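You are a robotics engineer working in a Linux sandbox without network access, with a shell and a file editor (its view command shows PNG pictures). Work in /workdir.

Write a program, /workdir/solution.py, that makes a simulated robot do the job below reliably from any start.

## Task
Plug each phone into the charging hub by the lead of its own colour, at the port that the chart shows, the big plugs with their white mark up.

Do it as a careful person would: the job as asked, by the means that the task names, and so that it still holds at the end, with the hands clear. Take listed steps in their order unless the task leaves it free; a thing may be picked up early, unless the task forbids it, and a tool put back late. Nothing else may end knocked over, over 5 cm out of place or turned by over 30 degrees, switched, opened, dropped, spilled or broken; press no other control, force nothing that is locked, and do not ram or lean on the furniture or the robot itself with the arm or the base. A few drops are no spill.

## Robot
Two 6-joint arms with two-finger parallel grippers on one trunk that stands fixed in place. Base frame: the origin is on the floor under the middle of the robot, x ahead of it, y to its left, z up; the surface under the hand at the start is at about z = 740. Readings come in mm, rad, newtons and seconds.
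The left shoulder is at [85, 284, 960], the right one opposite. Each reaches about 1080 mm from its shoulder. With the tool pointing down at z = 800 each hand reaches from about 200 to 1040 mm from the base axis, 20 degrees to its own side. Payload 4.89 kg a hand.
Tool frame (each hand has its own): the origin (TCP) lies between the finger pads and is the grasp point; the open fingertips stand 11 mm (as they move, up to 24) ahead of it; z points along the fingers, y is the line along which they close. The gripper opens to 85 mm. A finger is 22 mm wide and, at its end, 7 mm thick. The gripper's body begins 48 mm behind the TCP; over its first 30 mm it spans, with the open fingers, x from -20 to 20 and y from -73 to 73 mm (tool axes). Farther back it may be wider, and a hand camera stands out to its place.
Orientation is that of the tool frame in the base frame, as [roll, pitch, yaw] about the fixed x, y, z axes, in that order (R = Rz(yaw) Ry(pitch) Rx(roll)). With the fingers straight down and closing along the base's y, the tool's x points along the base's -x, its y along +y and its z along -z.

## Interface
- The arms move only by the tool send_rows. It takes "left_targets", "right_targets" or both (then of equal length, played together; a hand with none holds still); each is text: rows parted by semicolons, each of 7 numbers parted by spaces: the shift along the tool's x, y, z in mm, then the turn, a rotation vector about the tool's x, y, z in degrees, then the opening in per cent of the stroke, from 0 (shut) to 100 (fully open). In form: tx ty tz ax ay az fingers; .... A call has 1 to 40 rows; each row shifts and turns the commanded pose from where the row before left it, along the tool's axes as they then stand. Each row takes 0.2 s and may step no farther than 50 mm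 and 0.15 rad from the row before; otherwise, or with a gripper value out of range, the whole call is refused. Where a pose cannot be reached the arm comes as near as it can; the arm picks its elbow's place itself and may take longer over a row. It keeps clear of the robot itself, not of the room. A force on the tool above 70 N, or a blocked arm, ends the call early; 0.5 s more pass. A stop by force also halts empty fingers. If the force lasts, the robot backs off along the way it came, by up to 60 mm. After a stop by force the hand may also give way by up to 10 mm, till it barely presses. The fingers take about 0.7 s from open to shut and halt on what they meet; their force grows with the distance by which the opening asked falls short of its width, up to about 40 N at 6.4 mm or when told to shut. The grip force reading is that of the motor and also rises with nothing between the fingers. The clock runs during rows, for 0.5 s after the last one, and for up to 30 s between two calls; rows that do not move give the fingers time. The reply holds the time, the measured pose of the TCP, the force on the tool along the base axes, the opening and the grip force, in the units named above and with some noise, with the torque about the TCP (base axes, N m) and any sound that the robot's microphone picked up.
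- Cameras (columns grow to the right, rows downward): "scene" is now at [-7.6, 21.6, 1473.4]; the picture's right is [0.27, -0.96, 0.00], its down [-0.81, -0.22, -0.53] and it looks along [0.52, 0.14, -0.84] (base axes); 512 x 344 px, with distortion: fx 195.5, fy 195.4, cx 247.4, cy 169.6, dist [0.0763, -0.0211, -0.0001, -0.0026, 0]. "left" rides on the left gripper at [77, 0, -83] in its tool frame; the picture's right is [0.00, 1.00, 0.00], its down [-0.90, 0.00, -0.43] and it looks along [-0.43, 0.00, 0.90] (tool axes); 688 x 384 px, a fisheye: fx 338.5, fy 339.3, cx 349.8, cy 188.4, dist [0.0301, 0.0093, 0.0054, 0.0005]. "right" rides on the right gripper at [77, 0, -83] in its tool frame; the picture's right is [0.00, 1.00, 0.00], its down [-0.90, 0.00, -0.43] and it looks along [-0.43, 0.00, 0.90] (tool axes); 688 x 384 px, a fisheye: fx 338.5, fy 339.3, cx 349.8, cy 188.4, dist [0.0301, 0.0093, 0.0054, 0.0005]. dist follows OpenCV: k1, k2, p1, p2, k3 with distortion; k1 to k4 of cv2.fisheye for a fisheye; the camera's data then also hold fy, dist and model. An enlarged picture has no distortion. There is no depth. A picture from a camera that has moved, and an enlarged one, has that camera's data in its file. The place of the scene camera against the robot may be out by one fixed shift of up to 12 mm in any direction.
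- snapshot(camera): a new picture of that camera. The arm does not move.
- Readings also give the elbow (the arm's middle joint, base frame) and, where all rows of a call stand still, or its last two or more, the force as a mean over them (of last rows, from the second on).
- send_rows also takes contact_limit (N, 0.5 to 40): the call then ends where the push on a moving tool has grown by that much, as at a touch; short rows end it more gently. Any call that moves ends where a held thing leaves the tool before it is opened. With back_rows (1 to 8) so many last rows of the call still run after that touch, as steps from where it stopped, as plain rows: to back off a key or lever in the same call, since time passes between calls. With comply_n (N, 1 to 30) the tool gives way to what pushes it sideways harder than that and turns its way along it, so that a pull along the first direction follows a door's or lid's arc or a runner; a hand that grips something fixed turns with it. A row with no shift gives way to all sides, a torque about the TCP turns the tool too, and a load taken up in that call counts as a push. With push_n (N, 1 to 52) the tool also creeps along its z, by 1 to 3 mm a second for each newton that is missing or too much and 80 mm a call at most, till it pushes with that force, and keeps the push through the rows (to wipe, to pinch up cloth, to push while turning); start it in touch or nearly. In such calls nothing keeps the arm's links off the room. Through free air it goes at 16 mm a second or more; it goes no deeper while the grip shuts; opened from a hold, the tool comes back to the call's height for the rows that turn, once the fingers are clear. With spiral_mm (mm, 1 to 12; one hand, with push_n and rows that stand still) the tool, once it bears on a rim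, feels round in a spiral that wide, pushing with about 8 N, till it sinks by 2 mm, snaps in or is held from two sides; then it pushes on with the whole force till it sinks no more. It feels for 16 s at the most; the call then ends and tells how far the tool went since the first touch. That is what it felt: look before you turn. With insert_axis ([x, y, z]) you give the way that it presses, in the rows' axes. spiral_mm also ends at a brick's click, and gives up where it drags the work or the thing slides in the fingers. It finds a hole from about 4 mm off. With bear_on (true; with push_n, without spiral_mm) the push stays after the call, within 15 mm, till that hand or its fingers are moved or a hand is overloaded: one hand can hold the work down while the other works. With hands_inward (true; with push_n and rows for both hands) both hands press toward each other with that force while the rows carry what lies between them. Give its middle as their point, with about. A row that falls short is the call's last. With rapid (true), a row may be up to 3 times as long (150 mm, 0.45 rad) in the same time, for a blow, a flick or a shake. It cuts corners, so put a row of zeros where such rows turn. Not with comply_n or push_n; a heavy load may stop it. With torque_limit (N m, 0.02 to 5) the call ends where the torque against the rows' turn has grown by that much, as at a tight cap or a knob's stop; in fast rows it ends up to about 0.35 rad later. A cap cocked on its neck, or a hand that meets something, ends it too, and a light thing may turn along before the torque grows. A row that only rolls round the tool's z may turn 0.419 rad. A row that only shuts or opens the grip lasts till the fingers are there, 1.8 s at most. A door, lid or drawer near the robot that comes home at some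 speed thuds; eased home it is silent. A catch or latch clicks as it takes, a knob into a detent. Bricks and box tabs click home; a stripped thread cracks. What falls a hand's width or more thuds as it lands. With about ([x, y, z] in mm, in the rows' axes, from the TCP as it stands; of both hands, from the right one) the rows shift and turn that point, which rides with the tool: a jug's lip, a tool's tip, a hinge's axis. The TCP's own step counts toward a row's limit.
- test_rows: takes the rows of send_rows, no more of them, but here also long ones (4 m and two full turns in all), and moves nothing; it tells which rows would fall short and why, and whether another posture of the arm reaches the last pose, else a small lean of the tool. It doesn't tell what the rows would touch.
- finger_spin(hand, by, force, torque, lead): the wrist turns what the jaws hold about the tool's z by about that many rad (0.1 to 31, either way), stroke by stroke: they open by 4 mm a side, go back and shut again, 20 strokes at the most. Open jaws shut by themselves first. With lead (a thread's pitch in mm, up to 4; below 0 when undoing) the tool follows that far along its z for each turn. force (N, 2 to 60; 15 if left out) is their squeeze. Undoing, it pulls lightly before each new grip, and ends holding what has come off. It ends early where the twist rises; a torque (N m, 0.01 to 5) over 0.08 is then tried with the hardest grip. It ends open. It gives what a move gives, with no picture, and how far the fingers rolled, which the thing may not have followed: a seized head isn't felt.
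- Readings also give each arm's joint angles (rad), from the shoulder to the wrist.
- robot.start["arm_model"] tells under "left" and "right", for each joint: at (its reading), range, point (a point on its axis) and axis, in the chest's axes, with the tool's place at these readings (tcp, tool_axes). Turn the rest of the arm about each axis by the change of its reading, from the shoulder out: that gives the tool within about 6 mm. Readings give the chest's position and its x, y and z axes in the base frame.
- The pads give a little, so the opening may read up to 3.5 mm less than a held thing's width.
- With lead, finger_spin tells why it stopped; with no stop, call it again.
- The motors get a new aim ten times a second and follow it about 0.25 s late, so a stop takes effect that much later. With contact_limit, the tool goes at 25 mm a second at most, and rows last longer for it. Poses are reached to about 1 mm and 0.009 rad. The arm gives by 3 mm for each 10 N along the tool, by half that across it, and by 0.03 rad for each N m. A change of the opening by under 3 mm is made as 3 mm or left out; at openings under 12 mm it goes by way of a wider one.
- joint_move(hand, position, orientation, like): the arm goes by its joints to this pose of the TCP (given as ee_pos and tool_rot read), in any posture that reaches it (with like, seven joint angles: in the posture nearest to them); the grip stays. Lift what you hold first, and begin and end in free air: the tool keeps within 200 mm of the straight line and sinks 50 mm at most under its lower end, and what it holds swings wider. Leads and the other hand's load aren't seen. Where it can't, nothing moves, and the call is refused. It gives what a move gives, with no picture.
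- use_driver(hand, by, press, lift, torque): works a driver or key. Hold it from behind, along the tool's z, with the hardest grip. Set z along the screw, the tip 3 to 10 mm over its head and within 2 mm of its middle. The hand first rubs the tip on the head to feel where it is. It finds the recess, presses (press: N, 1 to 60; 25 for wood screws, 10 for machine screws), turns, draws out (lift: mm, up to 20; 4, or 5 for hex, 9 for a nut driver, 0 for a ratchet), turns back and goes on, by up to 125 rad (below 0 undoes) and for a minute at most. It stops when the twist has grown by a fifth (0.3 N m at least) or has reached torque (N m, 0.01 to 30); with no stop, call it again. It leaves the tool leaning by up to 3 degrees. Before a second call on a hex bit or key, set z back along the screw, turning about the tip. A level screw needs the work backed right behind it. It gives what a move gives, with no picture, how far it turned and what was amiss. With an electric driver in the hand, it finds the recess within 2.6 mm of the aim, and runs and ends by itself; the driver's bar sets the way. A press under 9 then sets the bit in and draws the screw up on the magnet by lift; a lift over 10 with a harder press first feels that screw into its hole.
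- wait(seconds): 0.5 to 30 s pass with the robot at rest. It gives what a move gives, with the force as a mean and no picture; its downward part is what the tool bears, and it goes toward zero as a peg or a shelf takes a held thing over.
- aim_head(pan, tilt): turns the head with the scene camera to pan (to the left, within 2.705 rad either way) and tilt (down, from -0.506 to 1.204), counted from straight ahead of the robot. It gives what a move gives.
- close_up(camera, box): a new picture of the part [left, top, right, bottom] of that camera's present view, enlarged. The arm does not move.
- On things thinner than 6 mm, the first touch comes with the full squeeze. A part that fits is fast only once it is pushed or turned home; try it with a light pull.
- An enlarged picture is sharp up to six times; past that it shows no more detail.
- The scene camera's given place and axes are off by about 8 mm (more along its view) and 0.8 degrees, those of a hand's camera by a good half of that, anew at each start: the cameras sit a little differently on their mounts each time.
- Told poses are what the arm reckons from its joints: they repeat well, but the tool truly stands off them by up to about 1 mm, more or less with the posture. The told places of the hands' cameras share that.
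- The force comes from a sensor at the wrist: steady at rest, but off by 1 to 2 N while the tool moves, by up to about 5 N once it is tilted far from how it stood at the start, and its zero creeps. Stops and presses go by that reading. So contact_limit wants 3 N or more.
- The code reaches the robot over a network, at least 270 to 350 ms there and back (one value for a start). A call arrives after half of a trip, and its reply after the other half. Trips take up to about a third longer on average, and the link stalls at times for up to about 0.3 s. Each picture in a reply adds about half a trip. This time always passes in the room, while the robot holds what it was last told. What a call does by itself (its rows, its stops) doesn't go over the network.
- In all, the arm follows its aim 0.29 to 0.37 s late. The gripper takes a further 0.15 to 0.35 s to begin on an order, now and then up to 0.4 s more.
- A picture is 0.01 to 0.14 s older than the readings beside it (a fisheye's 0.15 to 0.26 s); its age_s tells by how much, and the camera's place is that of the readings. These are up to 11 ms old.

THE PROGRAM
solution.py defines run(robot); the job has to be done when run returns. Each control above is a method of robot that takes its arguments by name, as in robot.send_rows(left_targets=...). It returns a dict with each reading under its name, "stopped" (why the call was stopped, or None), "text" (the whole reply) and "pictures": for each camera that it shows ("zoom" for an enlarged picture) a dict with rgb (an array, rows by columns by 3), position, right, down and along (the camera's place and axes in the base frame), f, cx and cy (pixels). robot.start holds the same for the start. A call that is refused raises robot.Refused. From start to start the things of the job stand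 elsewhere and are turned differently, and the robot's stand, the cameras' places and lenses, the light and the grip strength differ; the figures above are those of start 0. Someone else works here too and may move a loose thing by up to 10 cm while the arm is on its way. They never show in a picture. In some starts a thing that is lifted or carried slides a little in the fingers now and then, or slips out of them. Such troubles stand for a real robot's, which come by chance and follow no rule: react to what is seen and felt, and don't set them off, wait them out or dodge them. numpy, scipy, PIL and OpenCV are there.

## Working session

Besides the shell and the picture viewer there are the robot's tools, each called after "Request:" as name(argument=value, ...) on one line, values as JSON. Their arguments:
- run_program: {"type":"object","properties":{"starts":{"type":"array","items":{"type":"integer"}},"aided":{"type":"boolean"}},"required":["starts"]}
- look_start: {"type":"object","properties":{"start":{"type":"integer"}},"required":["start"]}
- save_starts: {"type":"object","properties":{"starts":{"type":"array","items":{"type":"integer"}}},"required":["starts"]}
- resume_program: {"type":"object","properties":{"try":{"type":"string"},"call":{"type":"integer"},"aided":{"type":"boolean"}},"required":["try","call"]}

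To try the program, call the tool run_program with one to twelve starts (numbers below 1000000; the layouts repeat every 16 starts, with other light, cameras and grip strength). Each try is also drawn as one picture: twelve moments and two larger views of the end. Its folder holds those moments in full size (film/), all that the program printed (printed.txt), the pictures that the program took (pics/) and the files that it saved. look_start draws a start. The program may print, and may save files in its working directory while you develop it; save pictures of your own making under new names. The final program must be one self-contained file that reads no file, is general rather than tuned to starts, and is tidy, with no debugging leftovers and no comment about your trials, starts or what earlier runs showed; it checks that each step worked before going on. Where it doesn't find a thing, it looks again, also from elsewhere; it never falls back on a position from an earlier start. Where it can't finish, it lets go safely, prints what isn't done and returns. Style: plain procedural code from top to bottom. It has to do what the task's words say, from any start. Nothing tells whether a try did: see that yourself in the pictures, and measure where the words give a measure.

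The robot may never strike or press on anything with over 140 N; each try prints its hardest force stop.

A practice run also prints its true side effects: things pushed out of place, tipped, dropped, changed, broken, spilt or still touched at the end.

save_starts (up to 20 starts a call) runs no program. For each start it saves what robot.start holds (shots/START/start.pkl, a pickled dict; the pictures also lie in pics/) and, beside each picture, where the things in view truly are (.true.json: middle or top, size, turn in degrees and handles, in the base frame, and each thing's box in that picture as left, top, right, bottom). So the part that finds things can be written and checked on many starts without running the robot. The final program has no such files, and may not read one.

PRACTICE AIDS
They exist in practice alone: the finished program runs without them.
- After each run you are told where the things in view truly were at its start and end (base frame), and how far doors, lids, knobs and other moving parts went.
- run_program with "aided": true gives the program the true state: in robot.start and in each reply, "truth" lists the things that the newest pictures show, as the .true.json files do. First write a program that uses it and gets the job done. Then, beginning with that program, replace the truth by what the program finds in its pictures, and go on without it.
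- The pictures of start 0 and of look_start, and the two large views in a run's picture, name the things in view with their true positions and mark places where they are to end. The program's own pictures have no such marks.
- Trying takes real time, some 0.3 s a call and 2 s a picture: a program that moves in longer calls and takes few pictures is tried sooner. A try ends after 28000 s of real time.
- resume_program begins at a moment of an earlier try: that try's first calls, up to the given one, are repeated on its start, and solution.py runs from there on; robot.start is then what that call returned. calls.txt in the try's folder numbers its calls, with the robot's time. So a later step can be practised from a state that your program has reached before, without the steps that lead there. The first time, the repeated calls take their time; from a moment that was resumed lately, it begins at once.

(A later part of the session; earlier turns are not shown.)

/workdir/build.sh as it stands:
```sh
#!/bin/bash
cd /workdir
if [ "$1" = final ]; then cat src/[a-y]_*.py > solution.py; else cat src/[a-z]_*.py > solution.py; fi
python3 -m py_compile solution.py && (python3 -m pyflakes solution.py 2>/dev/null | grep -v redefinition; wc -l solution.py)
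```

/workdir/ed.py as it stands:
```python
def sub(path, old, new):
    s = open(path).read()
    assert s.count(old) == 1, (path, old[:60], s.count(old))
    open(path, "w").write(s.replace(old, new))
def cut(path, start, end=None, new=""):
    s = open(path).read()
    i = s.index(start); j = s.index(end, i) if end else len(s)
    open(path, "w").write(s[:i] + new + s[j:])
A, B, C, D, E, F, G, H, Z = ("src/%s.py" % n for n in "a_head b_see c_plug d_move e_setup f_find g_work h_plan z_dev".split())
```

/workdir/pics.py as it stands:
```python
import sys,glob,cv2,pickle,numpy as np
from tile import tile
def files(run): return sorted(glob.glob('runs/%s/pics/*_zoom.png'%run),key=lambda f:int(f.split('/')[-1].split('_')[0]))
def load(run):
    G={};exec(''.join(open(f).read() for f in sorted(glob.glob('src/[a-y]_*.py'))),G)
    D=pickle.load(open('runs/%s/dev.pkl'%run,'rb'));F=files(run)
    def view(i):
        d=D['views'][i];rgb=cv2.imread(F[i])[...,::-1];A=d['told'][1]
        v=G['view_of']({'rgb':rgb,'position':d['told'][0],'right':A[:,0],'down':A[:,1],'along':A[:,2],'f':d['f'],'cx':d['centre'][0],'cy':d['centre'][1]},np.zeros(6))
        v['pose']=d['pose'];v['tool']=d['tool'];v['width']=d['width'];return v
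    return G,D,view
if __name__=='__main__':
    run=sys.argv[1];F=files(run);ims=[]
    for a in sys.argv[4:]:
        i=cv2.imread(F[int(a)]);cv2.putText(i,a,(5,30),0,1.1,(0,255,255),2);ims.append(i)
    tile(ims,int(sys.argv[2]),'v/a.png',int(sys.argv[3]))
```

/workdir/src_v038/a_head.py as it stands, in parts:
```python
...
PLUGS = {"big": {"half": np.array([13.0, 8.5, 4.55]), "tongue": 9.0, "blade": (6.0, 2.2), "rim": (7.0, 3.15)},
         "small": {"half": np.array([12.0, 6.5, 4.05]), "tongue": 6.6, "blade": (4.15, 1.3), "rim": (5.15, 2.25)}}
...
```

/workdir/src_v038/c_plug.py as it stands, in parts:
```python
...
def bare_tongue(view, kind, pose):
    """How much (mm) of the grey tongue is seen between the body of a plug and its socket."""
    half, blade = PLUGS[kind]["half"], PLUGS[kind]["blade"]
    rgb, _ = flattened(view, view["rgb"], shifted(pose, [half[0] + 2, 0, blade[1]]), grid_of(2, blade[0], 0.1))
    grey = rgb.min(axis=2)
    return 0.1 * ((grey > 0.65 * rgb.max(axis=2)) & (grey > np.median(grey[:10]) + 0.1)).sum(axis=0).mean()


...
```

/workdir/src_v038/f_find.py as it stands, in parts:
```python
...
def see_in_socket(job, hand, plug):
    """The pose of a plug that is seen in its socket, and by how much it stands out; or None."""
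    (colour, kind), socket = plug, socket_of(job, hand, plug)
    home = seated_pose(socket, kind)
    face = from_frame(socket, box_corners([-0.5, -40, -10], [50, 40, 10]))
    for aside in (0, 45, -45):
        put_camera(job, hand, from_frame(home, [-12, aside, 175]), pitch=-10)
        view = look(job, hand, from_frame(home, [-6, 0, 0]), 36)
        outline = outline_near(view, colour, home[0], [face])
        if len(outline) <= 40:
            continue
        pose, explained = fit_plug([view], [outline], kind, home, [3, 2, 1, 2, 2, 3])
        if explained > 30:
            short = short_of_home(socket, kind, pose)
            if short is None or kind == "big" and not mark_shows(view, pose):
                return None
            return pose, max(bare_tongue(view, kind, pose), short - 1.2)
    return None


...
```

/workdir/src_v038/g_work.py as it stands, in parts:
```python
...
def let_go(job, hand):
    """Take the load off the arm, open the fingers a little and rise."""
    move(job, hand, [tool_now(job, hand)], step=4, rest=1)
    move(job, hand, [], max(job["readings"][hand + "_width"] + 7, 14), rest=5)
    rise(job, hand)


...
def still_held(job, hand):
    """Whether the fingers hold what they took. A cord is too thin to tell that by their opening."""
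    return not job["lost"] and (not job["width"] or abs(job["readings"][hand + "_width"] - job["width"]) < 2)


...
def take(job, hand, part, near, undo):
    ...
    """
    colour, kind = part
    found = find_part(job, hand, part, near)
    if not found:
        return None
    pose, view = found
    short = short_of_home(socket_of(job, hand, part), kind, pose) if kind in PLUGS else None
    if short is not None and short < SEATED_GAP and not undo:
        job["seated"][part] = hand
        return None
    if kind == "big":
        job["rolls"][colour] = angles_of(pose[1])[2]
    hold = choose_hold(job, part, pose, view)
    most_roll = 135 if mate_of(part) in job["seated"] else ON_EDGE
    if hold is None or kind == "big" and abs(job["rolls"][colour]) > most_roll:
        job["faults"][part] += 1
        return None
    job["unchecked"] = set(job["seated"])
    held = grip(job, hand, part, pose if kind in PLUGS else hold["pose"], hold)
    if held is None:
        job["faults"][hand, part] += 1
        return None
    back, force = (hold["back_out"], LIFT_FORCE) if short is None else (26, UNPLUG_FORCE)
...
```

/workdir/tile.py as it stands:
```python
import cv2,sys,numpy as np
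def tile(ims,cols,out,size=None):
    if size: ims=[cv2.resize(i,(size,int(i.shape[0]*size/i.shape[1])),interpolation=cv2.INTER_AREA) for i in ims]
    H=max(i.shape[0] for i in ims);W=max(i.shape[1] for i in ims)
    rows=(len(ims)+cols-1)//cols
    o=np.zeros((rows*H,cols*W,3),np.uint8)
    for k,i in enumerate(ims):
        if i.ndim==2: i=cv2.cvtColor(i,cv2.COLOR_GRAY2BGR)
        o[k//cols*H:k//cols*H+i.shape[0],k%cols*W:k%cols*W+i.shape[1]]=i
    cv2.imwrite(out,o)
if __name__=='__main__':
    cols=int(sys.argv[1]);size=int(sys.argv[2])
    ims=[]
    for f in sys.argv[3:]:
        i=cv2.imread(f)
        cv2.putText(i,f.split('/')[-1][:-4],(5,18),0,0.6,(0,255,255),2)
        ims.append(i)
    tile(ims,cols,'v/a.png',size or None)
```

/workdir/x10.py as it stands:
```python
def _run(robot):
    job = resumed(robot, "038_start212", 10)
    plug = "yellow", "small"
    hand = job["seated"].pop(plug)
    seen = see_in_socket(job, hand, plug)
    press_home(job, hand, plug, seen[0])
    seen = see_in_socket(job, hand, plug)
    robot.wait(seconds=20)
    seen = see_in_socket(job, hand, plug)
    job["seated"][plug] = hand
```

```bash
cd /workdir && cat runs/040_start212/dev.txt | cut -c1-170 | head -30; python3 - <<'EOF'
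import glob,re,pickle,numpy as np
out=[];sy=[]
for f in sorted(glob.glob('runs/03[48]_*/dev.txt')):
    D=pickle.load(open(f.replace('dev.txt','dev.pkl'),'rb'))
    yaw={k:np.degrees(np.arctan2(v[1][1,0],v[1][0,0])) for k,v in D['sockets'].items()}
    sy+=[(k[1],v) for k,v in yaw.items()]
    for l in open(f):
        m=re.search(r'see_in_socket \((\w+) \((\w+) (\w+)\)\) -> \(<\[([^\]]*)\] \[([^\]]*)\]> ([-\d.]+)',l)
        if m:
            a=[float(x) for x in m.group(5).split()]
            d=a[0]-yaw[m.group(2),m.group(3)]
            out.append((round(abs(d),1),f.split('/')[1],l.split()[0],m.group(2),m.group(3),a,m.group(6)))
out.sort(reverse=True)
print(len(out),np.percentile([o[0] for o in out],[50,90,99]))
for o in out[:16]:print(o)
for k in ('big','small'):
    v=np.array([b for a,b in sy if a==k]);print(k,v.mean(),v.std(),abs(v).max())
EOF
```

```text
1053.7        pic 0
1053.7    see_in_socket (right (yellow small)) -> (<[-13.7 149.3  33.1] [ 3.1 -0.  -0.1]> 0.00)
1053.7 >> press_home (right (yellow small) <[-13.7 149.3  33.1] [ 3.1 -0.  -0.1]>)
1053.7        pic 1
1053.7    choose_hold ((yellow small)) -> {pose:<[-16.2 149.2  33.1] [ 3.1 -0.   0. ]>, opening:20.01, depth:6.56, width:13.00, turn:0, back:2.50, ready:True, clutter:0.0
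1053.7    can_reach (right) -> True
1057.3        pic 2
1066.7        mv r [-16.  149.2  50.5] err  F [0.1 3.3 1.1] w 13.1 None  
1066.7    grip (right (yellow small)) -> <[-2.1 -0.  17.3] [ 0. -0.  0.]>
1070.5        mv r [-15.3 150.6  50.8] err [-13.2   0.6   0.4] F [-2.2  1.5  2.6] w 13.1 32 stopped in row 15 (right hand): limit 
1077.4    press_home (right (yellow small)) -> None
1079.4        pic 3
1079.4    see_in_socket (right (yellow small)) -> (<[-13.6 150.4  33.2] [-0.5 -0.1 -0.1]> 0.00)
1102.7        pic 4
1102.7    see_in_socket (right (yellow small)) -> (<[-13.6 150.4  33.2] [-0.5 -0.1 -0.1]> 0.00)
1106.7        pic 5
1106.7        pic 6
1106.7        pic 7
1106.7 survey 0 
1106.7 crossings b/r o/r y/r p/o y/o b/o b/y b/y b/p
483 [0.3   1.    2.618]
(np.float64(4.3), '038_start212', '1016.3', 'yellow', 'small', [3.1, -0.0, -0.1], '0.00')
(np.float64(4.2), '034_start154', '703.5', 'orange', 'big', [3.9, -2.3, 0.1], '0.65')
(np.float64(4.0), '034_start1014', '1135.0', 'blue', 'big', [4.1, -0.9, 0.2], '1.00')
(np.float64(3.4), '034_start1014', '2111.2', 'orange', 'big', [3.5, 0.3, -0.0], '0.78')
(np.float64(2.7), '038_start211', '993.6', 'yellow', 'small', [2.1, 0.1, -0.2], '0.00')
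(np.float64(2.6), '034_start154', '1140.7', 'red', 'small', [2.3, 0.2, -0.4], '0.00')
(np.float64(2.5), '034_start160', '1060.5', 'yellow', 'small', [2.2, 0.4, -0.5], '0.00')
(np.float64(2.3), '034_start2013', '1260.7', 'blue', 'small', [-1.9, 0.2, -0.1], '0.00')
(np.float64(2.3), '034_start154', '735.6', 'red', 'small', [2.0, 0.1, -0.2], '0.00')
(np.float64(2.2), '034_start154', '732.9', 'yellow', 'small', [1.9, 0.0, -0.3], '0.00')
(np.float64(2.2), '034_start154', '1138.0', 'yellow', 'small', [1.9, 0.0, -0.3], '0.00')
(np.float64(2.2), '034_start1009', '1574.7', 'red', 'small', [2.2, 0.2, 0.0], '0.19')
(np.float64(1.9), '038_start212', '1026.6', 'red', 'big', [-2.6, 0.0, -0.5], '0.08')
(np.float64(1.8), '038_start217', '1029.2', 'yellow', 'small', [1.9, 0.0, -0.1], '0.00')
(np.float64(1.8), '034_start2013', '1266.3', 'red', 'big', [-1.4, -0.1, -0.2], '0.01')
(np.float64(1.7), '034_start142', '953.4', 'orange', 'small', [-1.9, 0.2, 0.1], '0.00')
big 0.012732522753441557 0.29900415627860244 0.6761315734746721
small -0.04976747724655845 0.3368760495447077 1.1761315734746722
```

```bash
cd /workdir && python3 - <<'EOF'
from ed import *
sub(F,'''            return pose, max(bare_tongue(view, kind, pose), short - 1.2)
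''','''            askew = abs(pose[1][:, 0] @ socket[1][:, 1]) * PLUGS[kind]["half"][1]
            return pose, max(bare_tongue(view, kind, pose), short - 1.2, askew)
''')
sub(G,'''            job["seated"][part] = hand
    elif job["lost"]:
        let_go(job, hand)
''','''            job["seated"][part] = hand
        return hand
    if not still_held(job, hand):
        print(f"The {part[0]} lead has slipped.")
    if job["lost"]:
        let_go(job, hand)
''')
sub(H,'''            job["seated"][plug] = hand
    job["unchecked"] = set()
''','''            job["seated"][plug] = hand
        else:
            print(f"The {plug[1]} {plug[0]} plug has come out again.")
    job["unchecked"] = set()
''')
EOF
./build.sh final; grep -h "left the tool" runs/0[1-3]*/dev.txt | cut -c1-110 | awk '{print}' | head -50; grep -l "left the tool" runs/0[1-3]*/dev.txt | wc -l; ls -d runs/0[1-3]*/ | wc -l
```

```text
1601 solution.py
1064.5        mv r [ -65.4 -341.3   52. ] err [ -31.6 -492.1    0.9] F [ 0.1 -0.1 -0.1] w 0.0 8 stopped in row
1064.5    carry (right) -> stopped in row 3 (right hand): the held thing left the tool; the commanded pose is 
 566.3        mv r [-78.2 140.2  83.4] err [ 0.3  4.7 46.5] F [0.1 0.6 0. ] w 0.0 8 stopped in row 8 (right ha
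 566.3    carry (right) -> stopped in row 8 (right hand): the held thing left the tool; the commanded pose is 
1010.7        mv r [-169.4  -22.2   71. ] err [ 22.1 -26.9  19.7] F [ 0.8 -1.2  0.3] w 0.0 8 stopped in row 4 
1010.7    carry (right) -> stopped in row 4 (right hand): the held thing left the tool; the commanded pose is 
1297.0        mv l [-141.6 -144.8   58.5] err [ -11.6   -0.1 -406.5] F [ 0.  -0.1 -0.3] w 0.0 7.0 stopped in r
 931.5        mv r [-233.9 -122.8   57. ] err [-103.9    0.8 -408. ] F [-0.2  0.1  0.1] w 0.0 7.0 stopped in r
1572.2        mv r [ -92.5 -383.9   32.1] err  F [-0.8 -0.3  0.7] w 0.0 None stopped in row 3 (right hand): th
 575.6        mv r [-77.  -10.6  63.4] err [  53.    -0.4 -401.6] F [-0.3  0.8 -0.1] w 0.0 7.0 stopped in row 
1898.0        mv r [-172.6 -157.9   83.8] err [-136.9 -398.8   30.1] F [-0.4 -0.1  0.7] w 0.0 8 stopped in row
1898.0    carry (right) -> stopped in row 5 (right hand): the held thing left the tool; the commanded pose is 
 111.3        mv r [-66.6  -2.5  63.8] err [  63.4    0.1 -401.2] F [ 0.1 -0.4 -0.3] w 0.0 7.0 stopped in row 
 651.5        mv r [ -69.4 -171.3   78.8] err [ -29.1   35.9 -386.2] F [-0.6  1.4  1. ] w 0.0 7.0 stopped in r
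10
117
```

```bash
cd /workdir && grep -n -B3 "^# ------" solution.py | cut -c1-90; grep -n -i "start\b\|trial\|debug\|try\b\|open(\|import" solution.py | grep "#\|\"\"\"\|open(\|import" 
```

```text
102-         "cord to small": ((-75, -90, -105), (330, 0, 90), (170, -50, 180), (170, 55, 
103-
104-
105:# ---------------------------------------------------------------- geometry
--
163-    return np.stack(np.broadcast_arrays(x[:, None], y[None, :], 0.0), axis=-1)
164-
165-
166:# ---------------------------------------------------------------- pictures
--
246-    return best
247-
248-
249:# ---------------------------------------------------------------- hub, phones and cha
--
381-    return dict(zip(COLOURS, ports))
382-
383-
384:# ---------------------------------------------------------------- plugs
--
552-    return pose if explained > 22 else None
553-
554-
555:# ---------------------------------------------------------------- cords
--
584-                      if upper != lower and gaps.min() < 40 and (labels[tuple(line.T)]
585-    return found
586-
587:# ---------------------------------------------------------------- moving and looking
--
766-        "searches": 0,
767-    }
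768-
769:# ---------------------------------------------------------------- getting to know the
--
877-        find_phones(job, [plug[0]])
878-    return None
879-
880:# ---------------------------------------------------------------- finding the loose p
--
986-    return None
987-
988-
989:# ---------------------------------------------------------------- where to take hold 
--
1177-        plans.append((cost + (pick_cost(job, room, (part[0], "big"), big) if cost < 3
1178-    return min(plans, key=lambda plan: plan[0])[1:]
1179-
1180:# ---------------------------------------------------------------- gripping and plugg
--
1478-        lay_down(job, hand, held, place or free_place(job, hand, part, root) or level
1479-    return hand
1480-
1481:# ---------------------------------------------------------------- the order of work
14:from collections import Counter
15:from itertools import combinations, permutations, product
17:import cv2
18:import numpy as np
19:from scipy.ndimage import binary_fill_holes, binary_opening, label as label_parts, map_coordinates
20:from scipy.optimize import least_squares, linear_sum_assignment
21:from scipy.spatial.distance import cdist
22:from scipy.spatial.transform import Rotation
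105:# ---------------------------------------------------------------- geometry
419:    """Points on the convex pieces of a plug: body, sleeve, start of the cord, white mark and tongue."""
743:        "readings": start,                       # the last reply
1558:    """Map the leads and take the next step, till all plugs are seen to be in or no lead is left to try."""
```

```bash
cd /workdir && for f in d_move e_setup f_find g_work h_plan; do sed -i '1s/^$/\n/' src/$f.py; done; python3 - <<'EOF'
from ed import *
sub(H,'plug has come out again.")','plug is no longer seen in its socket.")')
EOF
./build.sh final; grep -n -B3 "^# ------" solution.py | grep -c -- "-$"; python3 chk.py | grep -v "unused local\|shadows"; md5sum solution.py; cp solution.py final_a.py
```

```text
1606 solution.py
32
unused globals {'run'}
job keys missing set() unused set()
max line 120
5305f2a1ad829fa340549be4d323d9f8  solution.py
```

Request:
run_program(starts=[220,221,222,223,224,226,228,229,230,233,234,235])

```text
start 220: the program ran to its end; ended at 1219 s after 511 calls; force stops 0; side effects: none; picture: runs/041_start220/film.png
truly, at the start (base frame, mm): red lead middle [426.0, 220.0, 743.0]; big red plug middle [548.0, 224.0, 744.0], turned -115.0 degrees; small red plug middle [510.0, 143.0, 744.0], turned -115.0 degrees; yellow lead middle [346.0, -105.0, 742.0]; big yellow plug middle [465.0, -97.0, 744.0], turned -108.0 degrees; small yellow plug middle [436.0, -182.0, 744.0], turned -108.0 degrees; blue lead middle [341.0, 221.0, 742.0]; big blue plug middle [440.0, 288.0, 744.0], turned -78.0 degrees; small blue plug middle [458.0, 200.0, 744.0], turned -78.0 degrees; orange lead middle [400.0, 47.0, 742.0]; big orange plug middle [513.0, 83.0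, 744.0], turned -95.0 degrees; small orange plug middle [506.0, -7.0, 744.0], turned -95.0 degrees; purple lead middle [401.0, 32.0, 742.0]; big purple plug middle [520.0, 37.0, 744.0], turned -109.0 degrees; small purple plug middle [490.0, -48.0, 744.0], turned -110.0 degrees
truly, at the end (base frame, mm): red lead middle [480.0, 245.0, 771.0]; big red plug middle [567.0, 136.0, 772.0], turned -90.0 degrees; small red plug middle [567.0, 340.0, 772.0], turned -89.0 degrees; yellow lead middle [488.0, 152.0, 758.0]; big yellow plug middle [567.0, 64.0, 772.0], turned -90.0 degrees; small yellow plug middle [567.0, 250.0, 772.0], turned -89.0 degrees; blue lead middle [469.0, 62.0, 757.0]; big blue plug middle [567.0, 172.0, 772.0], turned -90.0 degrees; small blue plug middle [567.0, -50.0, 772.0], turned -90.0 degrees; orange lead middle [473.0, -18.0, 757.0]; big orange plug middle [567.0, 100.0, 772.0], turned -89.0 degrees; small orange plug middle [567.0, -140.0, 772.0], turned -90.0 degrees; purple lead middle [476.0, -101.0, 758.0]; big purple plug middle [567.0, 28.0, 772.0], turned -90.0 degrees; small purple plug middle [567.0, -230.0, 772.0], turned -90.0 degrees; boxed phone middle [435.0, -567.0, 748.0], turned 0.0 degrees
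Chart: red 2, orange 3, yellow 4, blue 1, purple 5
All ten plugs are in.

start 221: the program ran to its end; ended at 1086 s after 465 calls; force stops 0; side effects: none; picture: runs/041_start221/film.png
truly, at the start (base frame, mm): red lead middle [284.0, 128.0, 744.0]; big red plug middle [397.0, 167.0, 744.0], turned -93.0 degrees; small red plug middle [392.0, 77.0, 744.0], turned -93.0 degrees; yellow lead middle [361.0, -250.0, 742.0]; big yellow plug middle [480.0, -233.0, 744.0], turned -103.0 degrees; small yellow plug middle [458.0, -320.0, 744.0], turned -104.0 degrees; blue lead middle [323.0, 185.0, 742.0]; big blue plug middle [437.0, 222.0, 744.0], turned -94.0 degrees; small blue plug middle [430.0, 132.0, 744.0], turned -94.0 degrees; orange lead middle [365.0, -13.0, 742.0]; big orange plug middle [468.0, 48.0, 744.0], turned -81.0 degrees; small orange plug middle [481.0, -41.0, 744.0], turned -81.0 degrees; purple lead middle [385.0, -148.0, 742.0]; big purple plug middle [493.0, -98.0, 744.0], turned -86.0 degrees; small purple plug middle [498.0, -188.0, 744.0], turned -87.0 degrees
truly, at the end (base frame, mm): red lead middle [431.0, 188.0, 769.0]; big red plug middle [517.0, 86.0, 772.0], turned -91.0 degrees; small red plug middle [517.0, 289.0, 772.0], turned -88.0 degrees; yellow lead middle [435.0, 99.0, 757.0]; big yellow plug middle [517.0, 14.0, 772.0], turned -90.0 degrees; small yellow plug middle [517.0, 200.0, 772.0], turned -89.0 degrees; blue lead middle [419.0, 14.0, 757.0]; big blue plug middle [517.0, 122.0, 772.0], turned -90.0 degrees; small blue plug middle [517.0, -100.0, 772.0], turned -90.0 degrees; orange lead middle [422.0, -71.0, 753.0]; big orange plug middle [517.0, 50.0, 772.0], turned -89.0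 degrees; small orange plug middle [516.0, -189.0, 772.0], turned -92.0 degrees; purple lead middle [426.0, -153.0, 757.0]; big purple plug middle [517.0, -22.0, 772.0], turned -90.0 degrees; small purple plug middle [517.0, -280.0, 772.0], turned -91.0 degrees; boxed phone middle [385.0, -617.0, 748.0], turned 0.0 degrees
Chart: red 2, orange 3, yellow 4, blue 1, purple 5
All ten plugs are in.

start 222: the program ran to its end; ended at 981 s after 423 calls; force stops 0; side effects: none; picture: runs/041_start222/film.png
truly, at the start (base frame, mm): red lead middle [317.0, 214.0, 742.0]; big red plug middle [434.0, 187.0, 744.0], turned -125.0 degrees; small red plug middle [382.0, 113.0, 744.0], turned -125.0 degrees; yellow lead middle [371.0, -309.0, 742.0]; big yellow plug middle [488.0, -282.0, 744.0], turned -99.0 degrees; small yellow plug middle [474.0, -371.0, 744.0], turned -99.0 degrees; blue lead middle [319.0, 305.0, 744.0]; big blue plug middle [439.0, 330.0, 744.0], turned -96.0 degrees; small blue plug middle [419.0, 257.0, 744.0], turned -92.0 degrees; orange lead middle [361.0, 59.0, 742.0]; big orange plug middle [484.0, 61.0, 744.0], turned -116.0 degrees; small orange plug middle [445.0, -20.0, 744.0], turned -116.0 degrees; purple lead middle [317.0, -145.0, 742.0]; big purple plug middle [429.0, -102.0, 744.0], turned -91.0 degrees; small purple plug middle [427.0, -192.0, 744.0], turned -91.0 degrees
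truly, at the end (base frame, mm): red lead middle [432.0, 197.0, 770.0]; big red plug middle [517.0, 86.0, 772.0], turned -91.0 degrees; small red plug middle [517.0, 290.0, 772.0], turned -90.0 degrees; yellow lead middle [425.0, 102.0, 770.0]; big yellow plug middle [517.0, 14.0, 772.0], turned -90.0 degrees; small yellow plug middle [516.0, 200.0, 771.0], turned -89.0 degrees; blue lead middle [419.0, 12.0, 753.0]; big blue plug middle [517.0, 122.0, 772.0], turned -90.0 degrees; small blue plug middle [517.0, -100.0, 772.0], turned -91.0 degrees; orange lead middle [422.0, -74.0, 755.0]; big orange plug middle [517.0, 50.0, 772.0], turned -89.0 degrees; small orange plug middle [517.0, -190.0, 772.0], turned -91.0 degrees; purple lead middle [426.0, -149.0, 759.0]; big purple plug middle [517.0, -22.0, 772.0], turned -90.0 degrees; small purple plug middle [517.0, -280.0, 772.0], turned -90.0 degrees; boxed phone middle [385.0, -617.0, 748.0], turned 0.0 degrees
Chart: red 2, orange 3, yellow 4, blue 1, purple 5
All ten plugs are in.

start 223: the program ran to its end; ended at 1063 s after 451 calls; force stops 0; side effects: none; picture: runs/041_start223/film.png
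truly, at the start (base frame, mm): red lead middle [285.0, 12.0, 742.0]; big red plug middle [378.0, 88.0, 744.0], turned -73.0 degrees; small red plug middle [404.0, 2.0, 744.0], turned -73.0 degrees; yellow lead middle [390.0, -308.0, 742.0]; big yellow plug middle [481.0, -230.0, 744.0], turned -71.0 degrees; small yellow plug middle [509.0, -315.0, 744.0], turned -71.0 degrees; blue lead middle [364.0, 234.0, 742.0]; big blue plug middle [432.0, 332.0, 744.0], turned -57.0 degrees; small blue plug middle [481.0, 256.0, 744.0], turned -57.0 degrees; orange lead middle [337.0, 122.0, 744.0]; big orange plug middle [449.0, 165.0, 744.0], turned -93.0 degrees; small orange plug middle [444.0, 75.0, 744.0], turned -93.0 degrees; purple lead middle [386.0, -97.0, 742.0]; big purple plug middle [503.0, -71.0, 744.0], turned -100.0 degrees; small purple plug middle [487.0, -160.0, 744.0], turned -100.0 degrees
truly, at the end (base frame, mm): red lead middle [429.0, 189.0, 770.0]; big red plug middle [517.0, 86.0, 772.0], turned -91.0 degrees; small red plug middle [517.0, 290.0, 772.0], turned -89.0 degrees; yellow lead middle [436.0, 101.0, 758.0]; big yellow plug middle [517.0, 14.0, 772.0], turned -91.0 degrees; small yellow plug middle [517.0, 200.0, 772.0], turned -88.0 degrees; blue lead middle [419.0, 13.0, 757.0]; big blue plug middle [517.0, 122.0, 772.0], turned -90.0 degrees; small blue plug middle [517.0, -100.0, 772.0], turned -90.0 degrees; orange lead middle [422.0, -71.0, 755.0]; big orange plug middle [517.0, 50.0, 772.0], turned -90.0 degrees; small orange plug middle [517.0, -190.0, 772.0], turned -90.0 degrees; purple lead middle [426.0, -150.0, 758.0]; big purple plug middle [517.0, -22.0, 772.0], turned -90.0 degrees; small purple plug middle [517.0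, -280.0, 772.0], turned -90.0 degrees; boxed phone middle [385.0, -617.0, 748.0], turned 0.0 degrees
Chart: red 2, orange 3, yellow 4, blue 1, purple 5
All ten plugs are in.

start 224: the program ran to its end; ended at 1188 s after 486 calls; force stops 0; side effects: none; picture: runs/041_start224/film.png
truly, at the start (base frame, mm): red lead middle [412.0, 190.0, 744.0]; big red plug middle [515.0, 245.0, 745.0], turned -83.0 degrees; small red plug middle [528.0, 160.0, 745.0], turned -84.0 degrees; yellow lead middle [488.0, -110.0, 742.0]; big yellow plug middle [607.0, -95.0, 744.0], turned -105.0 degrees; small yellow plug middle [583.0, -182.0, 744.0], turned -105.0 degrees; blue lead middle [418.0, 316.0, 742.0]; big blue plug middle [494.0, 409.0, 744.0], turned -61.0 degrees; small blue plug middle [537.0, 330.0, 744.0], turned -61.0 degrees; orange lead middle [466.0, 190.0, 743.0]; big orange plug middle [584.0, 164.0, 744.0], turned -126.0 degrees; small orange plug middle [530.0, 89.0, 744.0], turned -123.0 degrees; purple lead middle [355.0, -21.0, 742.0]; big purple plug middle [442.0, 60.0, 744.0], turned -69.0 degrees; small purple plug middle [474.0, -24.0, 744.0], turned -69.0 degrees
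truly, at the end (base frame, mm): red lead middle [529.0, 239.0, 771.0]; big red plug middle [617.0, 136.0, 773.0], turned -90.0 degrees; small red plug middle [617.0, 340.0, 772.0], turned -89.0 degrees; yellow lead middle [536.0, 152.0, 756.0]; big yellow plug middle [617.0, 65.0, 772.0], turned -91.0 degrees; small yellow plug middle [617.0, 250.0, 772.0], turned -89.0 degrees; blue lead middle [519.0, 63.0, 757.0]; big blue plug middle [617.0, 172.0, 772.0], turned -90.0 degrees; small blue plug middle [617.0, -50.0, 772.0], turned -90.0 degrees; orange lead middle [523.0, -16.0, 755.0]; big orange plug middle [617.0, 100.0, 772.0], turned -90.0 degrees; small orange plug middle [617.0, -140.0, 772.0], turned -90.0 degrees; purple lead middle [526.0, -101.0, 755.0]; big purple plug middle [617.0, 28.0, 772.0], turned -89.0 degrees; small purple plug middle [617.0, -230.0, 772.0], turned -91.0 degrees; boxed phone middle [485.0, -567.0, 748.0], turned 0.0 degrees
Chart: red 2, orange 3, yellow 4, blue 1, purple 5
All ten plugs are in.

start 226: the program ran to its end; ended at 1119 s after 483 calls; force stops 0; side effects: none; picture: runs/041_start226/film.png
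truly, at the start (base frame, mm): red lead middle [428.0, 98.0, 742.0]; big red plug middle [545.0, 124.0, 744.0], turned -99.0 degrees; small red plug middle [530.0, 35.0, 744.0], turned -99.0 degrees; yellow lead middle [409.0, -285.0, 743.0]; big yellow plug middle [525.0, -311.0, 745.0], turned -124.0 degrees; small yellow plug middle [474.0, -385.0, 744.0], turned -124.0 degrees; blue lead middle [383.0, 290.0, 742.0]; big blue plug middle [499.0, 263.0, 744.0], turned -125.0 degrees; small blue plug middle [447.0, 190.0, 744.0], turned -125.0 degrees; orange lead middle [382.0, -113.0, 742.0]; big orange plug middle [444.0, -11.0, 744.0], turned -53.0 degrees; small orange plug middle [498.0, -83.0, 744.0], turned -53.0 degrees; purple lead middle [420.0, -259.0, 744.0]; big purple plug middle [506.0, -177.0, 744.0], turned -70.0 degrees; small purple plug middle [541.0, -262.0, 744.0], turned -69.0 degrees; cable packet middle [585.0, -672.0, 750.0], turned -2.0 degrees
truly, at the end (base frame, mm): red lead middle [478.0, 139.0, 770.0]; big red plug middle [567.0, 36.0, 772.0], turned -91.0 degrees; small red plug middle [567.0, 240.0, 772.0], turned -89.0 degrees; yellow lead middle [484.0, 46.0, 758.0]; big yellow plug middle [567.0, -36.0, 772.0], turned -91.0 degrees; small yellow plug middle [567.0, 150.0, 772.0], turned -89.0 degrees; blue lead middle [469.0, -37.0, 757.0]; big blue plug middle [567.0, 72.0, 772.0], turned -90.0 degrees; small blue plug middle [567.0, -150.0, 772.0], turned -90.0 degrees; orange lead middle [473.0, -121.0, 753.0]; big orange plug middle [567.0, 0.0, 772.0], turned -89.0 degrees; small orange plug middle [567.0, -240.0, 772.0], turned -91.0 degrees; purple lead middle [476.0, -200.0, 757.0]; big purple plug middle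 [567.0, -72.0, 772.0], turned -89.0 degrees; small purple plug middle [567.0, -330.0, 772.0], turned -90.0 degrees; boxed phone middle [435.0, -667.0, 748.0], turned 0.0 degrees
Chart: red 2, orange 3, yellow 4, blue 1, purple 5
All ten plugs are in.

start 228: the program ran to its end; ended at 1014 s after 437 calls; force stops 0; side effects: none; picture: runs/041_start228/film.png
truly, at the start (base frame, mm): red lead middle [334.0, 161.0, 742.0]; big red plug middle [452.0, 141.0, 744.0], turned -122.0 degrees; small red plug middle [404.0, 64.0, 744.0], turned -122.0 degrees; yellow lead middle [380.0, -276.0, 742.0]; big yellow plug middle [498.0, -295.0, 744.0], turned -121.0 degrees; small yellow plug middle [451.0, -372.0, 744.0], turned -121.0 degrees; blue lead middle [315.0, 306.0, 742.0]; big blue plug middle [433.0, 289.0, 744.0], turned -120.0 degrees; small blue plug middle [387.0, 211.0, 744.0], turned -120.0 degrees; orange lead middle [282.0, -33.0, 744.0]; big orange plug middle [427.0, -1.0, 744.0], turned -94.0 degrees; small orange plug middle [336.0, -142.0, 745.0], turned -120.0 degrees; purple lead middle [284.0, -126.0, 742.0]; big purple plug middle [371.0, -40.0, 744.0], turned -70.0 degrees; small purple plug middle [404.0, -135.0, 744.0], turned -70.0 degrees
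truly, at the end (base frame, mm): red lead middle [431.0, 143.0, 770.0]; big red plug middle [517.0, 36.0, 772.0], turned -91.0 degrees; small red plug middle [517.0, 240.0, 772.0], turned -90.0 degrees; yellow lead middle [437.0, 48.0, 758.0]; big yellow plug middle [517.0, -35.0, 772.0], turned -91.0 degrees; small yellow plug middle [516.0, 150.0, 771.0], turned -88.0 degrees; blue lead middle [419.0, -37.0, 757.0]; big blue plug middle [517.0, 72.0, 772.0], turned -90.0 degrees; small blue plug middle [517.0, -150.0, 772.0], turned -90.0 degrees; orange lead middle [422.0, -120.0, 754.0]; big orange plug middle [517.0, 0.0, 772.0], turned -89.0 degrees; small orange plug middle [517.0, -240.0, 772.0], turned -91.0 degrees; purple lead middle [426.0, -200.0, 757.0]; big purple plug middle [517.0, -72.0, 772.0], turned -90.0 degrees; small purple plug middle [517.0, -330.0, 772.0], turned -90.0 degrees; boxed phone middle [385.0, -667.0, 748.0], turned 0.0 degrees
Chart: red 2, orange 3, yellow 4, blue 1, purple 5
All ten plugs are in.

start 229: the program ran to its end; ended at 1054 s after 449 calls; force stops 0; side effects: none; picture: runs/041_start229/film.png
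truly, at the start (base frame, mm): red lead middle [315.0, 139.0, 742.0]; big red plug middle [421.0, 193.0, 744.0], turned -85.0 degrees; small red plug middle [429.0, 103.0, 744.0], turned -85.0 degrees; yellow lead middle [300.0, -300.0, 742.0]; big yellow plug middle [416.0, -270.0, 744.0], turned -98.0 degrees; small yellow plug middle [403.0, -360.0, 744.0], turned -98.0 degrees; blue lead middle [317.0, 269.0, 742.0]; big blue plug middle [424.0, 322.0, 744.0], turned -86.0 degrees; small blue plug middle [430.0, 232.0, 744.0], turned -86.0 degrees; orange lead middle [336.0, 36.0, 742.0]; big orange plug middle [454.0, 66.0, 744.0], turned -97.0 degrees; small orange plug middle [437.0, -23.0, 744.0], turned -95.0 degrees; purple lead middle [264.0, -37.0, 743.0]; big purple plug middle [377.0, -2.0, 745.0], turned -97.0 degrees; small purple plug middle [372.0, -94.0, 744.0], turned -96.0 degrees
truly, at the end (base frame, mm): red lead middle [427.0, 185.0, 770.0]; big red plug middle [517.0, 86.0, 772.0], turned -91.0 degrees; small red plug middle [517.0, 290.0, 772.0], turned -90.0 degrees; yellow lead middle [436.0, 101.0, 758.0]; big yellow plug middle [517.0, 14.0, 772.0], turned -90.0 degrees; small yellow plug middle [517.0, 200.0, 772.0], turned -89.0 degrees; blue lead middle [419.0, 13.0, 757.0]; big blue plug middle [517.0, 122.0, 772.0], turned -90.0 degrees; small blue plug middle [517.0, -100.0, 772.0], turned -90.0 degrees; orange lead middle [423.0, -73.0, 754.0]; big orange plug middle [517.0, 50.0, 772.0], turned -89.0 degrees; small orange plug middle [517.0, -190.0, 772.0], turned -91.0 degrees; purple lead middle [426.0, -150.0, 758.0]; big purple plug middle [517.0, -22.0, 772.0], turned -90.0 degrees; small purple plug middle [517.0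, -280.0, 772.0], turned -90.0 degrees; boxed phone middle [385.0, -617.0, 748.0], turned 0.0 degrees
Chart: red 2, orange 3, yellow 4, blue 1, purple 5
All ten plugs are in.

start 230: the program ran to its end; ended at 1006 s after 425 calls; force stops 0; side effects: none; picture: runs/041_start230/film.png
truly, at the start (base frame, mm): red lead middle [346.0, 28.0, 742.0]; big red plug middle [455.0, 77.0, 744.0], turned -88.0 degrees; small red plug middle [458.0, -13.0, 744.0], turned -88.0 degrees; yellow lead middle [378.0, -443.0, 742.0]; big yellow plug middle [482.0, -384.0, 744.0], turned -82.0 degrees; small yellow plug middle [494.0, -473.0, 744.0], turned -82.0 degrees; blue lead middle [404.0, 228.0, 742.0]; big blue plug middle [523.0, 241.0, 744.0], turned -106.0 degrees; small blue plug middle [498.0, 155.0, 744.0], turned -106.0 degrees; orange lead middle [343.0, -67.0, 742.0]; big orange plug middle [472.0, -46.0, 744.0], turned -93.0 degrees; small orange plug middle [433.0, -120.0, 744.0], turned -94.0 degrees; purple lead middle [381.0, -185.0, 742.0]; big purple plug middle [499.0, -207.0, 744.0], turned -119.0 degrees; small purple plug middle [449.0, -282.0, 744.0], turned -123.0 degrees; cable packet middle [585.0, -722.0, 750.0], turned -2.0 degrees
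truly, at the end (base frame, mm): red lead middle [476.0, 83.0, 769.0]; big red plug middle [567.0, -13.0, 772.0], turned -91.0 degrees; small red plug middle [567.0, 190.0, 772.0], turned -89.0 degrees; yellow lead middle [486.0, 1.0, 758.0]; big yellow plug middle [567.0, -85.0, 772.0], turned -91.0 degrees; small yellow plug middle [567.0, 100.0, 772.0], turned -89.0 degrees; blue lead middle [469.0, -87.0, 757.0]; big blue plug middle [567.0, 22.0, 772.0], turned -89.0 degrees; small blue plug middle [567.0, -200.0, 772.0], turned -90.0 degrees; orange lead middle [472.0, -170.0, 754.0]; big orange plug middle [567.0, -50.0, 772.0], turned -89.0 degrees; small orange plug middle [567.0, -290.0, 772.0], turned -91.0 degrees; purple lead middle [476.0, -250.0, 758.0]; big purple plug middle [567.0, -122.0, 772.0], turned -89.0 degrees; small purple plug middle [567.0, -380.0, 772.0], turned -90.0 degrees; boxed phone middle [435.0, -717.0, 748.0], turned 0.0 degrees
Chart: red 2, orange 3, yellow 4, blue 1, purple 5
All ten plugs are in.

start 233: the program ran to its end; ended at 969 s after 422 calls; force stops 0; side effects: none; picture: runs/041_start233/film.png
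truly, at the start (base frame, mm): red lead middle [292.0, 158.0, 742.0]; big red plug middle [409.0, 185.0, 744.0], turned -99.0 degrees; small red plug middle [394.0, 96.0, 744.0], turned -99.0 degrees; yellow lead middle [306.0, -171.0, 744.0]; big yellow plug middle [416.0, -141.0, 744.0], turned -103.0 degrees; small yellow plug middle [413.0, -236.0, 744.0], turned -101.0 degrees; blue lead middle [381.0, 307.0, 742.0]; big blue plug middle [479.0, 376.0, 744.0], turned -77.0 degrees; small blue plug middle [498.0, 288.0, 744.0], turned -77.0 degrees; orange lead middle [370.0, 115.0, 743.0]; big orange plug middle [486.0, 146.0, 744.0], turned -97.0 degrees; small orange plug middle [475.0, 57.0, 744.0], turned -97.0 degrees; purple lead middle [271.0, -76.0, 742.0]; big purple plug middle [387.0, -71.0, 744.0], turned -110.0 degrees; small purple plug middle [359.0, -164.0, 744.0], turned -112.0 degrees
truly, at the end (base frame, mm): red lead middle [430.0, 184.0, 770.0]; big red plug middle [517.0, 86.0, 772.0], turned -91.0 degrees; small red plug middle [516.0, 289.0, 772.0], turned -87.0 degrees; yellow lead middle [436.0, 100.0, 755.0]; big yellow plug middle [517.0, 14.0, 772.0], turned -90.0 degrees; small yellow plug middle [517.0, 200.0, 772.0], turned -89.0 degrees; blue lead middle [419.0, 14.0, 756.0]; big blue plug middle [517.0, 122.0, 772.0], turned -90.0 degrees; small blue plug middle [517.0, -100.0, 772.0], turned -90.0 degrees; orange lead middle [423.0, -67.0, 754.0]; big orange plug middle [517.0, 50.0, 772.0], turned -90.0 degrees; small orange plug middle [517.0, -190.0, 772.0], turned -90.0 degrees; purple lead middle [426.0, -151.0, 755.0]; big purple plug middle [517.0, -22.0, 772.0], turned -89.0 degrees; small purple plug middle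 [517.0, -280.0, 772.0], turned -90.0 degrees; boxed phone middle [385.0, -617.0, 748.0], turned 0.0 degrees
Chart: red 2, orange 3, yellow 4, blue 1, purple 5
All ten plugs are in.

start 234: the program ran to its end; ended at 1085 s after 457 calls; force stops 0; side effects: none; picture: runs/041_start234/film.png
truly, at the start (base frame, mm): red lead middle [298.0, 113.0, 744.0]; big red plug middle [420.0, 100.0, 745.0], turned -119.0 degrees; small red plug middle [365.0, 12.0, 745.0], turned -121.0 degrees; yellow lead middle [260.0, -218.0, 742.0]; big yellow plug middle [380.0, -213.0, 744.0], turned -110.0 degrees; small yellow plug middle [349.0, -298.0, 744.0], turned -110.0 degrees; blue lead middle [351.0, 182.0, 743.0]; big blue plug middle [411.0, 285.0, 744.0], turned -52.0 degrees; small blue plug middle [466.0, 214.0, 744.0], turned -52.0 degrees; orange lead middle [353.0, 6.0, 742.0]; big orange plug middle [465.0, 47.0, 744.0], turned -92.0 degrees; small orange plug middle [462.0, -43.0, 744.0], turned -92.0 degrees; purple lead middle [282.0, -113.0, 742.0]; big purple plug middle [391.0, -63.0, 744.0], turned -87.0 degrees; small purple plug middle [395.0, -153.0, 744.0], turned -87.0 degrees
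truly, at the end (base frame, mm): red lead middle [427.0, 177.0, 769.0]; big red plug middle [517.0, 86.0, 772.0], turned -90.0 degrees; small red plug middle [517.0, 290.0, 772.0], turned -90.0 degrees; yellow lead middle [425.0, 104.0, 771.0]; big yellow plug middle [517.0, 14.0, 772.0], turned -90.0 degrees; small yellow plug middle [517.0, 200.0, 772.0], turned -90.0 degrees; blue lead middle [420.0, 11.0, 754.0]; big blue plug middle [517.0, 122.0, 772.0], turned -90.0 degrees; small blue plug middle [517.0, -100.0, 772.0], turned -90.0 degrees; orange lead middle [422.0, -69.0, 754.0]; big orange plug middle [517.0, 50.0, 772.0], turned -89.0 degrees; small orange plug middle [517.0, -190.0, 772.0], turned -91.0 degrees; purple lead middle [426.0, -150.0, 758.0]; big purple plug middle [517.0, -22.0, 772.0], turned -90.0 degrees; small purple plug middle [517.0, -280.0, 772.0], turned -90.0 degrees; boxed phone middle [385.0, -617.0, 748.0], turned 0.0 degrees
Chart: red 2, orange 3, yellow 4, blue 1, purple 5
All ten plugs are in.

start 235: the program ran to its end; ended at 1071 s after 455 calls; force stops 0; side effects: none; picture: runs/041_start235/film.png
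truly, at the start (base frame, mm): red lead middle [279.0, 133.0, 742.0]; big red plug middle [398.0, 150.0, 744.0], turned -104.0 degrees; small red plug middle [376.0, 63.0, 744.0], turned -104.0 degrees; yellow lead middle [376.0, -228.0, 742.0]; big yellow plug middle [480.0, -169.0, 744.0], turned -83.0 degrees; small yellow plug middle [491.0, -258.0, 744.0], turned -83.0 degrees; blue lead middle [304.0, 315.0, 742.0]; big blue plug middle [392.0, 395.0, 744.0], turned -70.0 degrees; small blue plug middle [423.0, 311.0, 744.0], turned -70.0 degrees; orange lead middle [367.0, -28.0, 742.0]; big orange plug middle [482.0, 4.0, 744.0], turned -96.0 degrees; small orange plug middle [472.0, -85.0, 744.0], turned -96.0 degrees; purple lead middle [292.0, -61.0, 743.0]; big purple plug middle [411.0, -57.0, 744.0], turned -110.0 degrees; small purple plug middle [380.0, -141.0, 744.0], turned -110.0 degrees
truly, at the end (base frame, mm): red lead middle [425.0, 231.0, 769.0]; big red plug middle [517.0, 136.0, 772.0], turned -90.0 degrees; small red plug middle [517.0, 340.0, 772.0], turned -90.0 degrees; yellow lead middle [435.0, 145.0, 757.0]; big yellow plug middle [517.0, 64.0, 772.0], turned -90.0 degrees; small yellow plug middle [517.0, 250.0, 772.0], turned -89.0 degrees; blue lead middle [418.0, 63.0, 757.0]; big blue plug middle [517.0, 172.0, 772.0], turned -90.0 degrees; small blue plug middle [517.0, -50.0, 772.0], turned -90.0 degrees; orange lead middle [422.0, -20.0, 755.0]; big orange plug middle [517.0, 100.0, 772.0], turned -89.0 degrees; small orange plug middle [517.0, -140.0, 772.0], turned -91.0 degrees; purple lead middle [426.0, -100.0, 758.0]; big purple plug middle [517.0, 28.0, 772.0], turned -90.0 degrees; small purple plug middle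 [517.0, -230.0, 772.0], turned -90.0 degrees; boxed phone middle [385.0, -567.0, 748.0], turned 0.0 degrees
Chart: red 2, orange 3, yellow 4, blue 1, purple 5
All ten plugs are in.
```

```bash
cd /workdir && cat > last.py <<'EOF'
import sys,cv2
from pics import files
from tile import tile
ims=[]
for s in sys.argv[3:]:
    for f in files(sys.argv[1]+'_start'+s)[-int(sys.argv[2]):]:
        i=cv2.imread(f);h,w=i.shape[:2];i=i[int(h*.3):,int(w*.2):int(w*.8)].copy()
        i=cv2.resize(i,(160,187),interpolation=cv2.INTER_AREA);cv2.putText(i,s,(3,16),0,.55,(255,255,255),2);ims.append(i)
tile(ims,int(sys.argv[2]),'v/a.png')
EOF
python3 last.py 041 10 221 222 228 233 220 224
```

```text
(no output)
```

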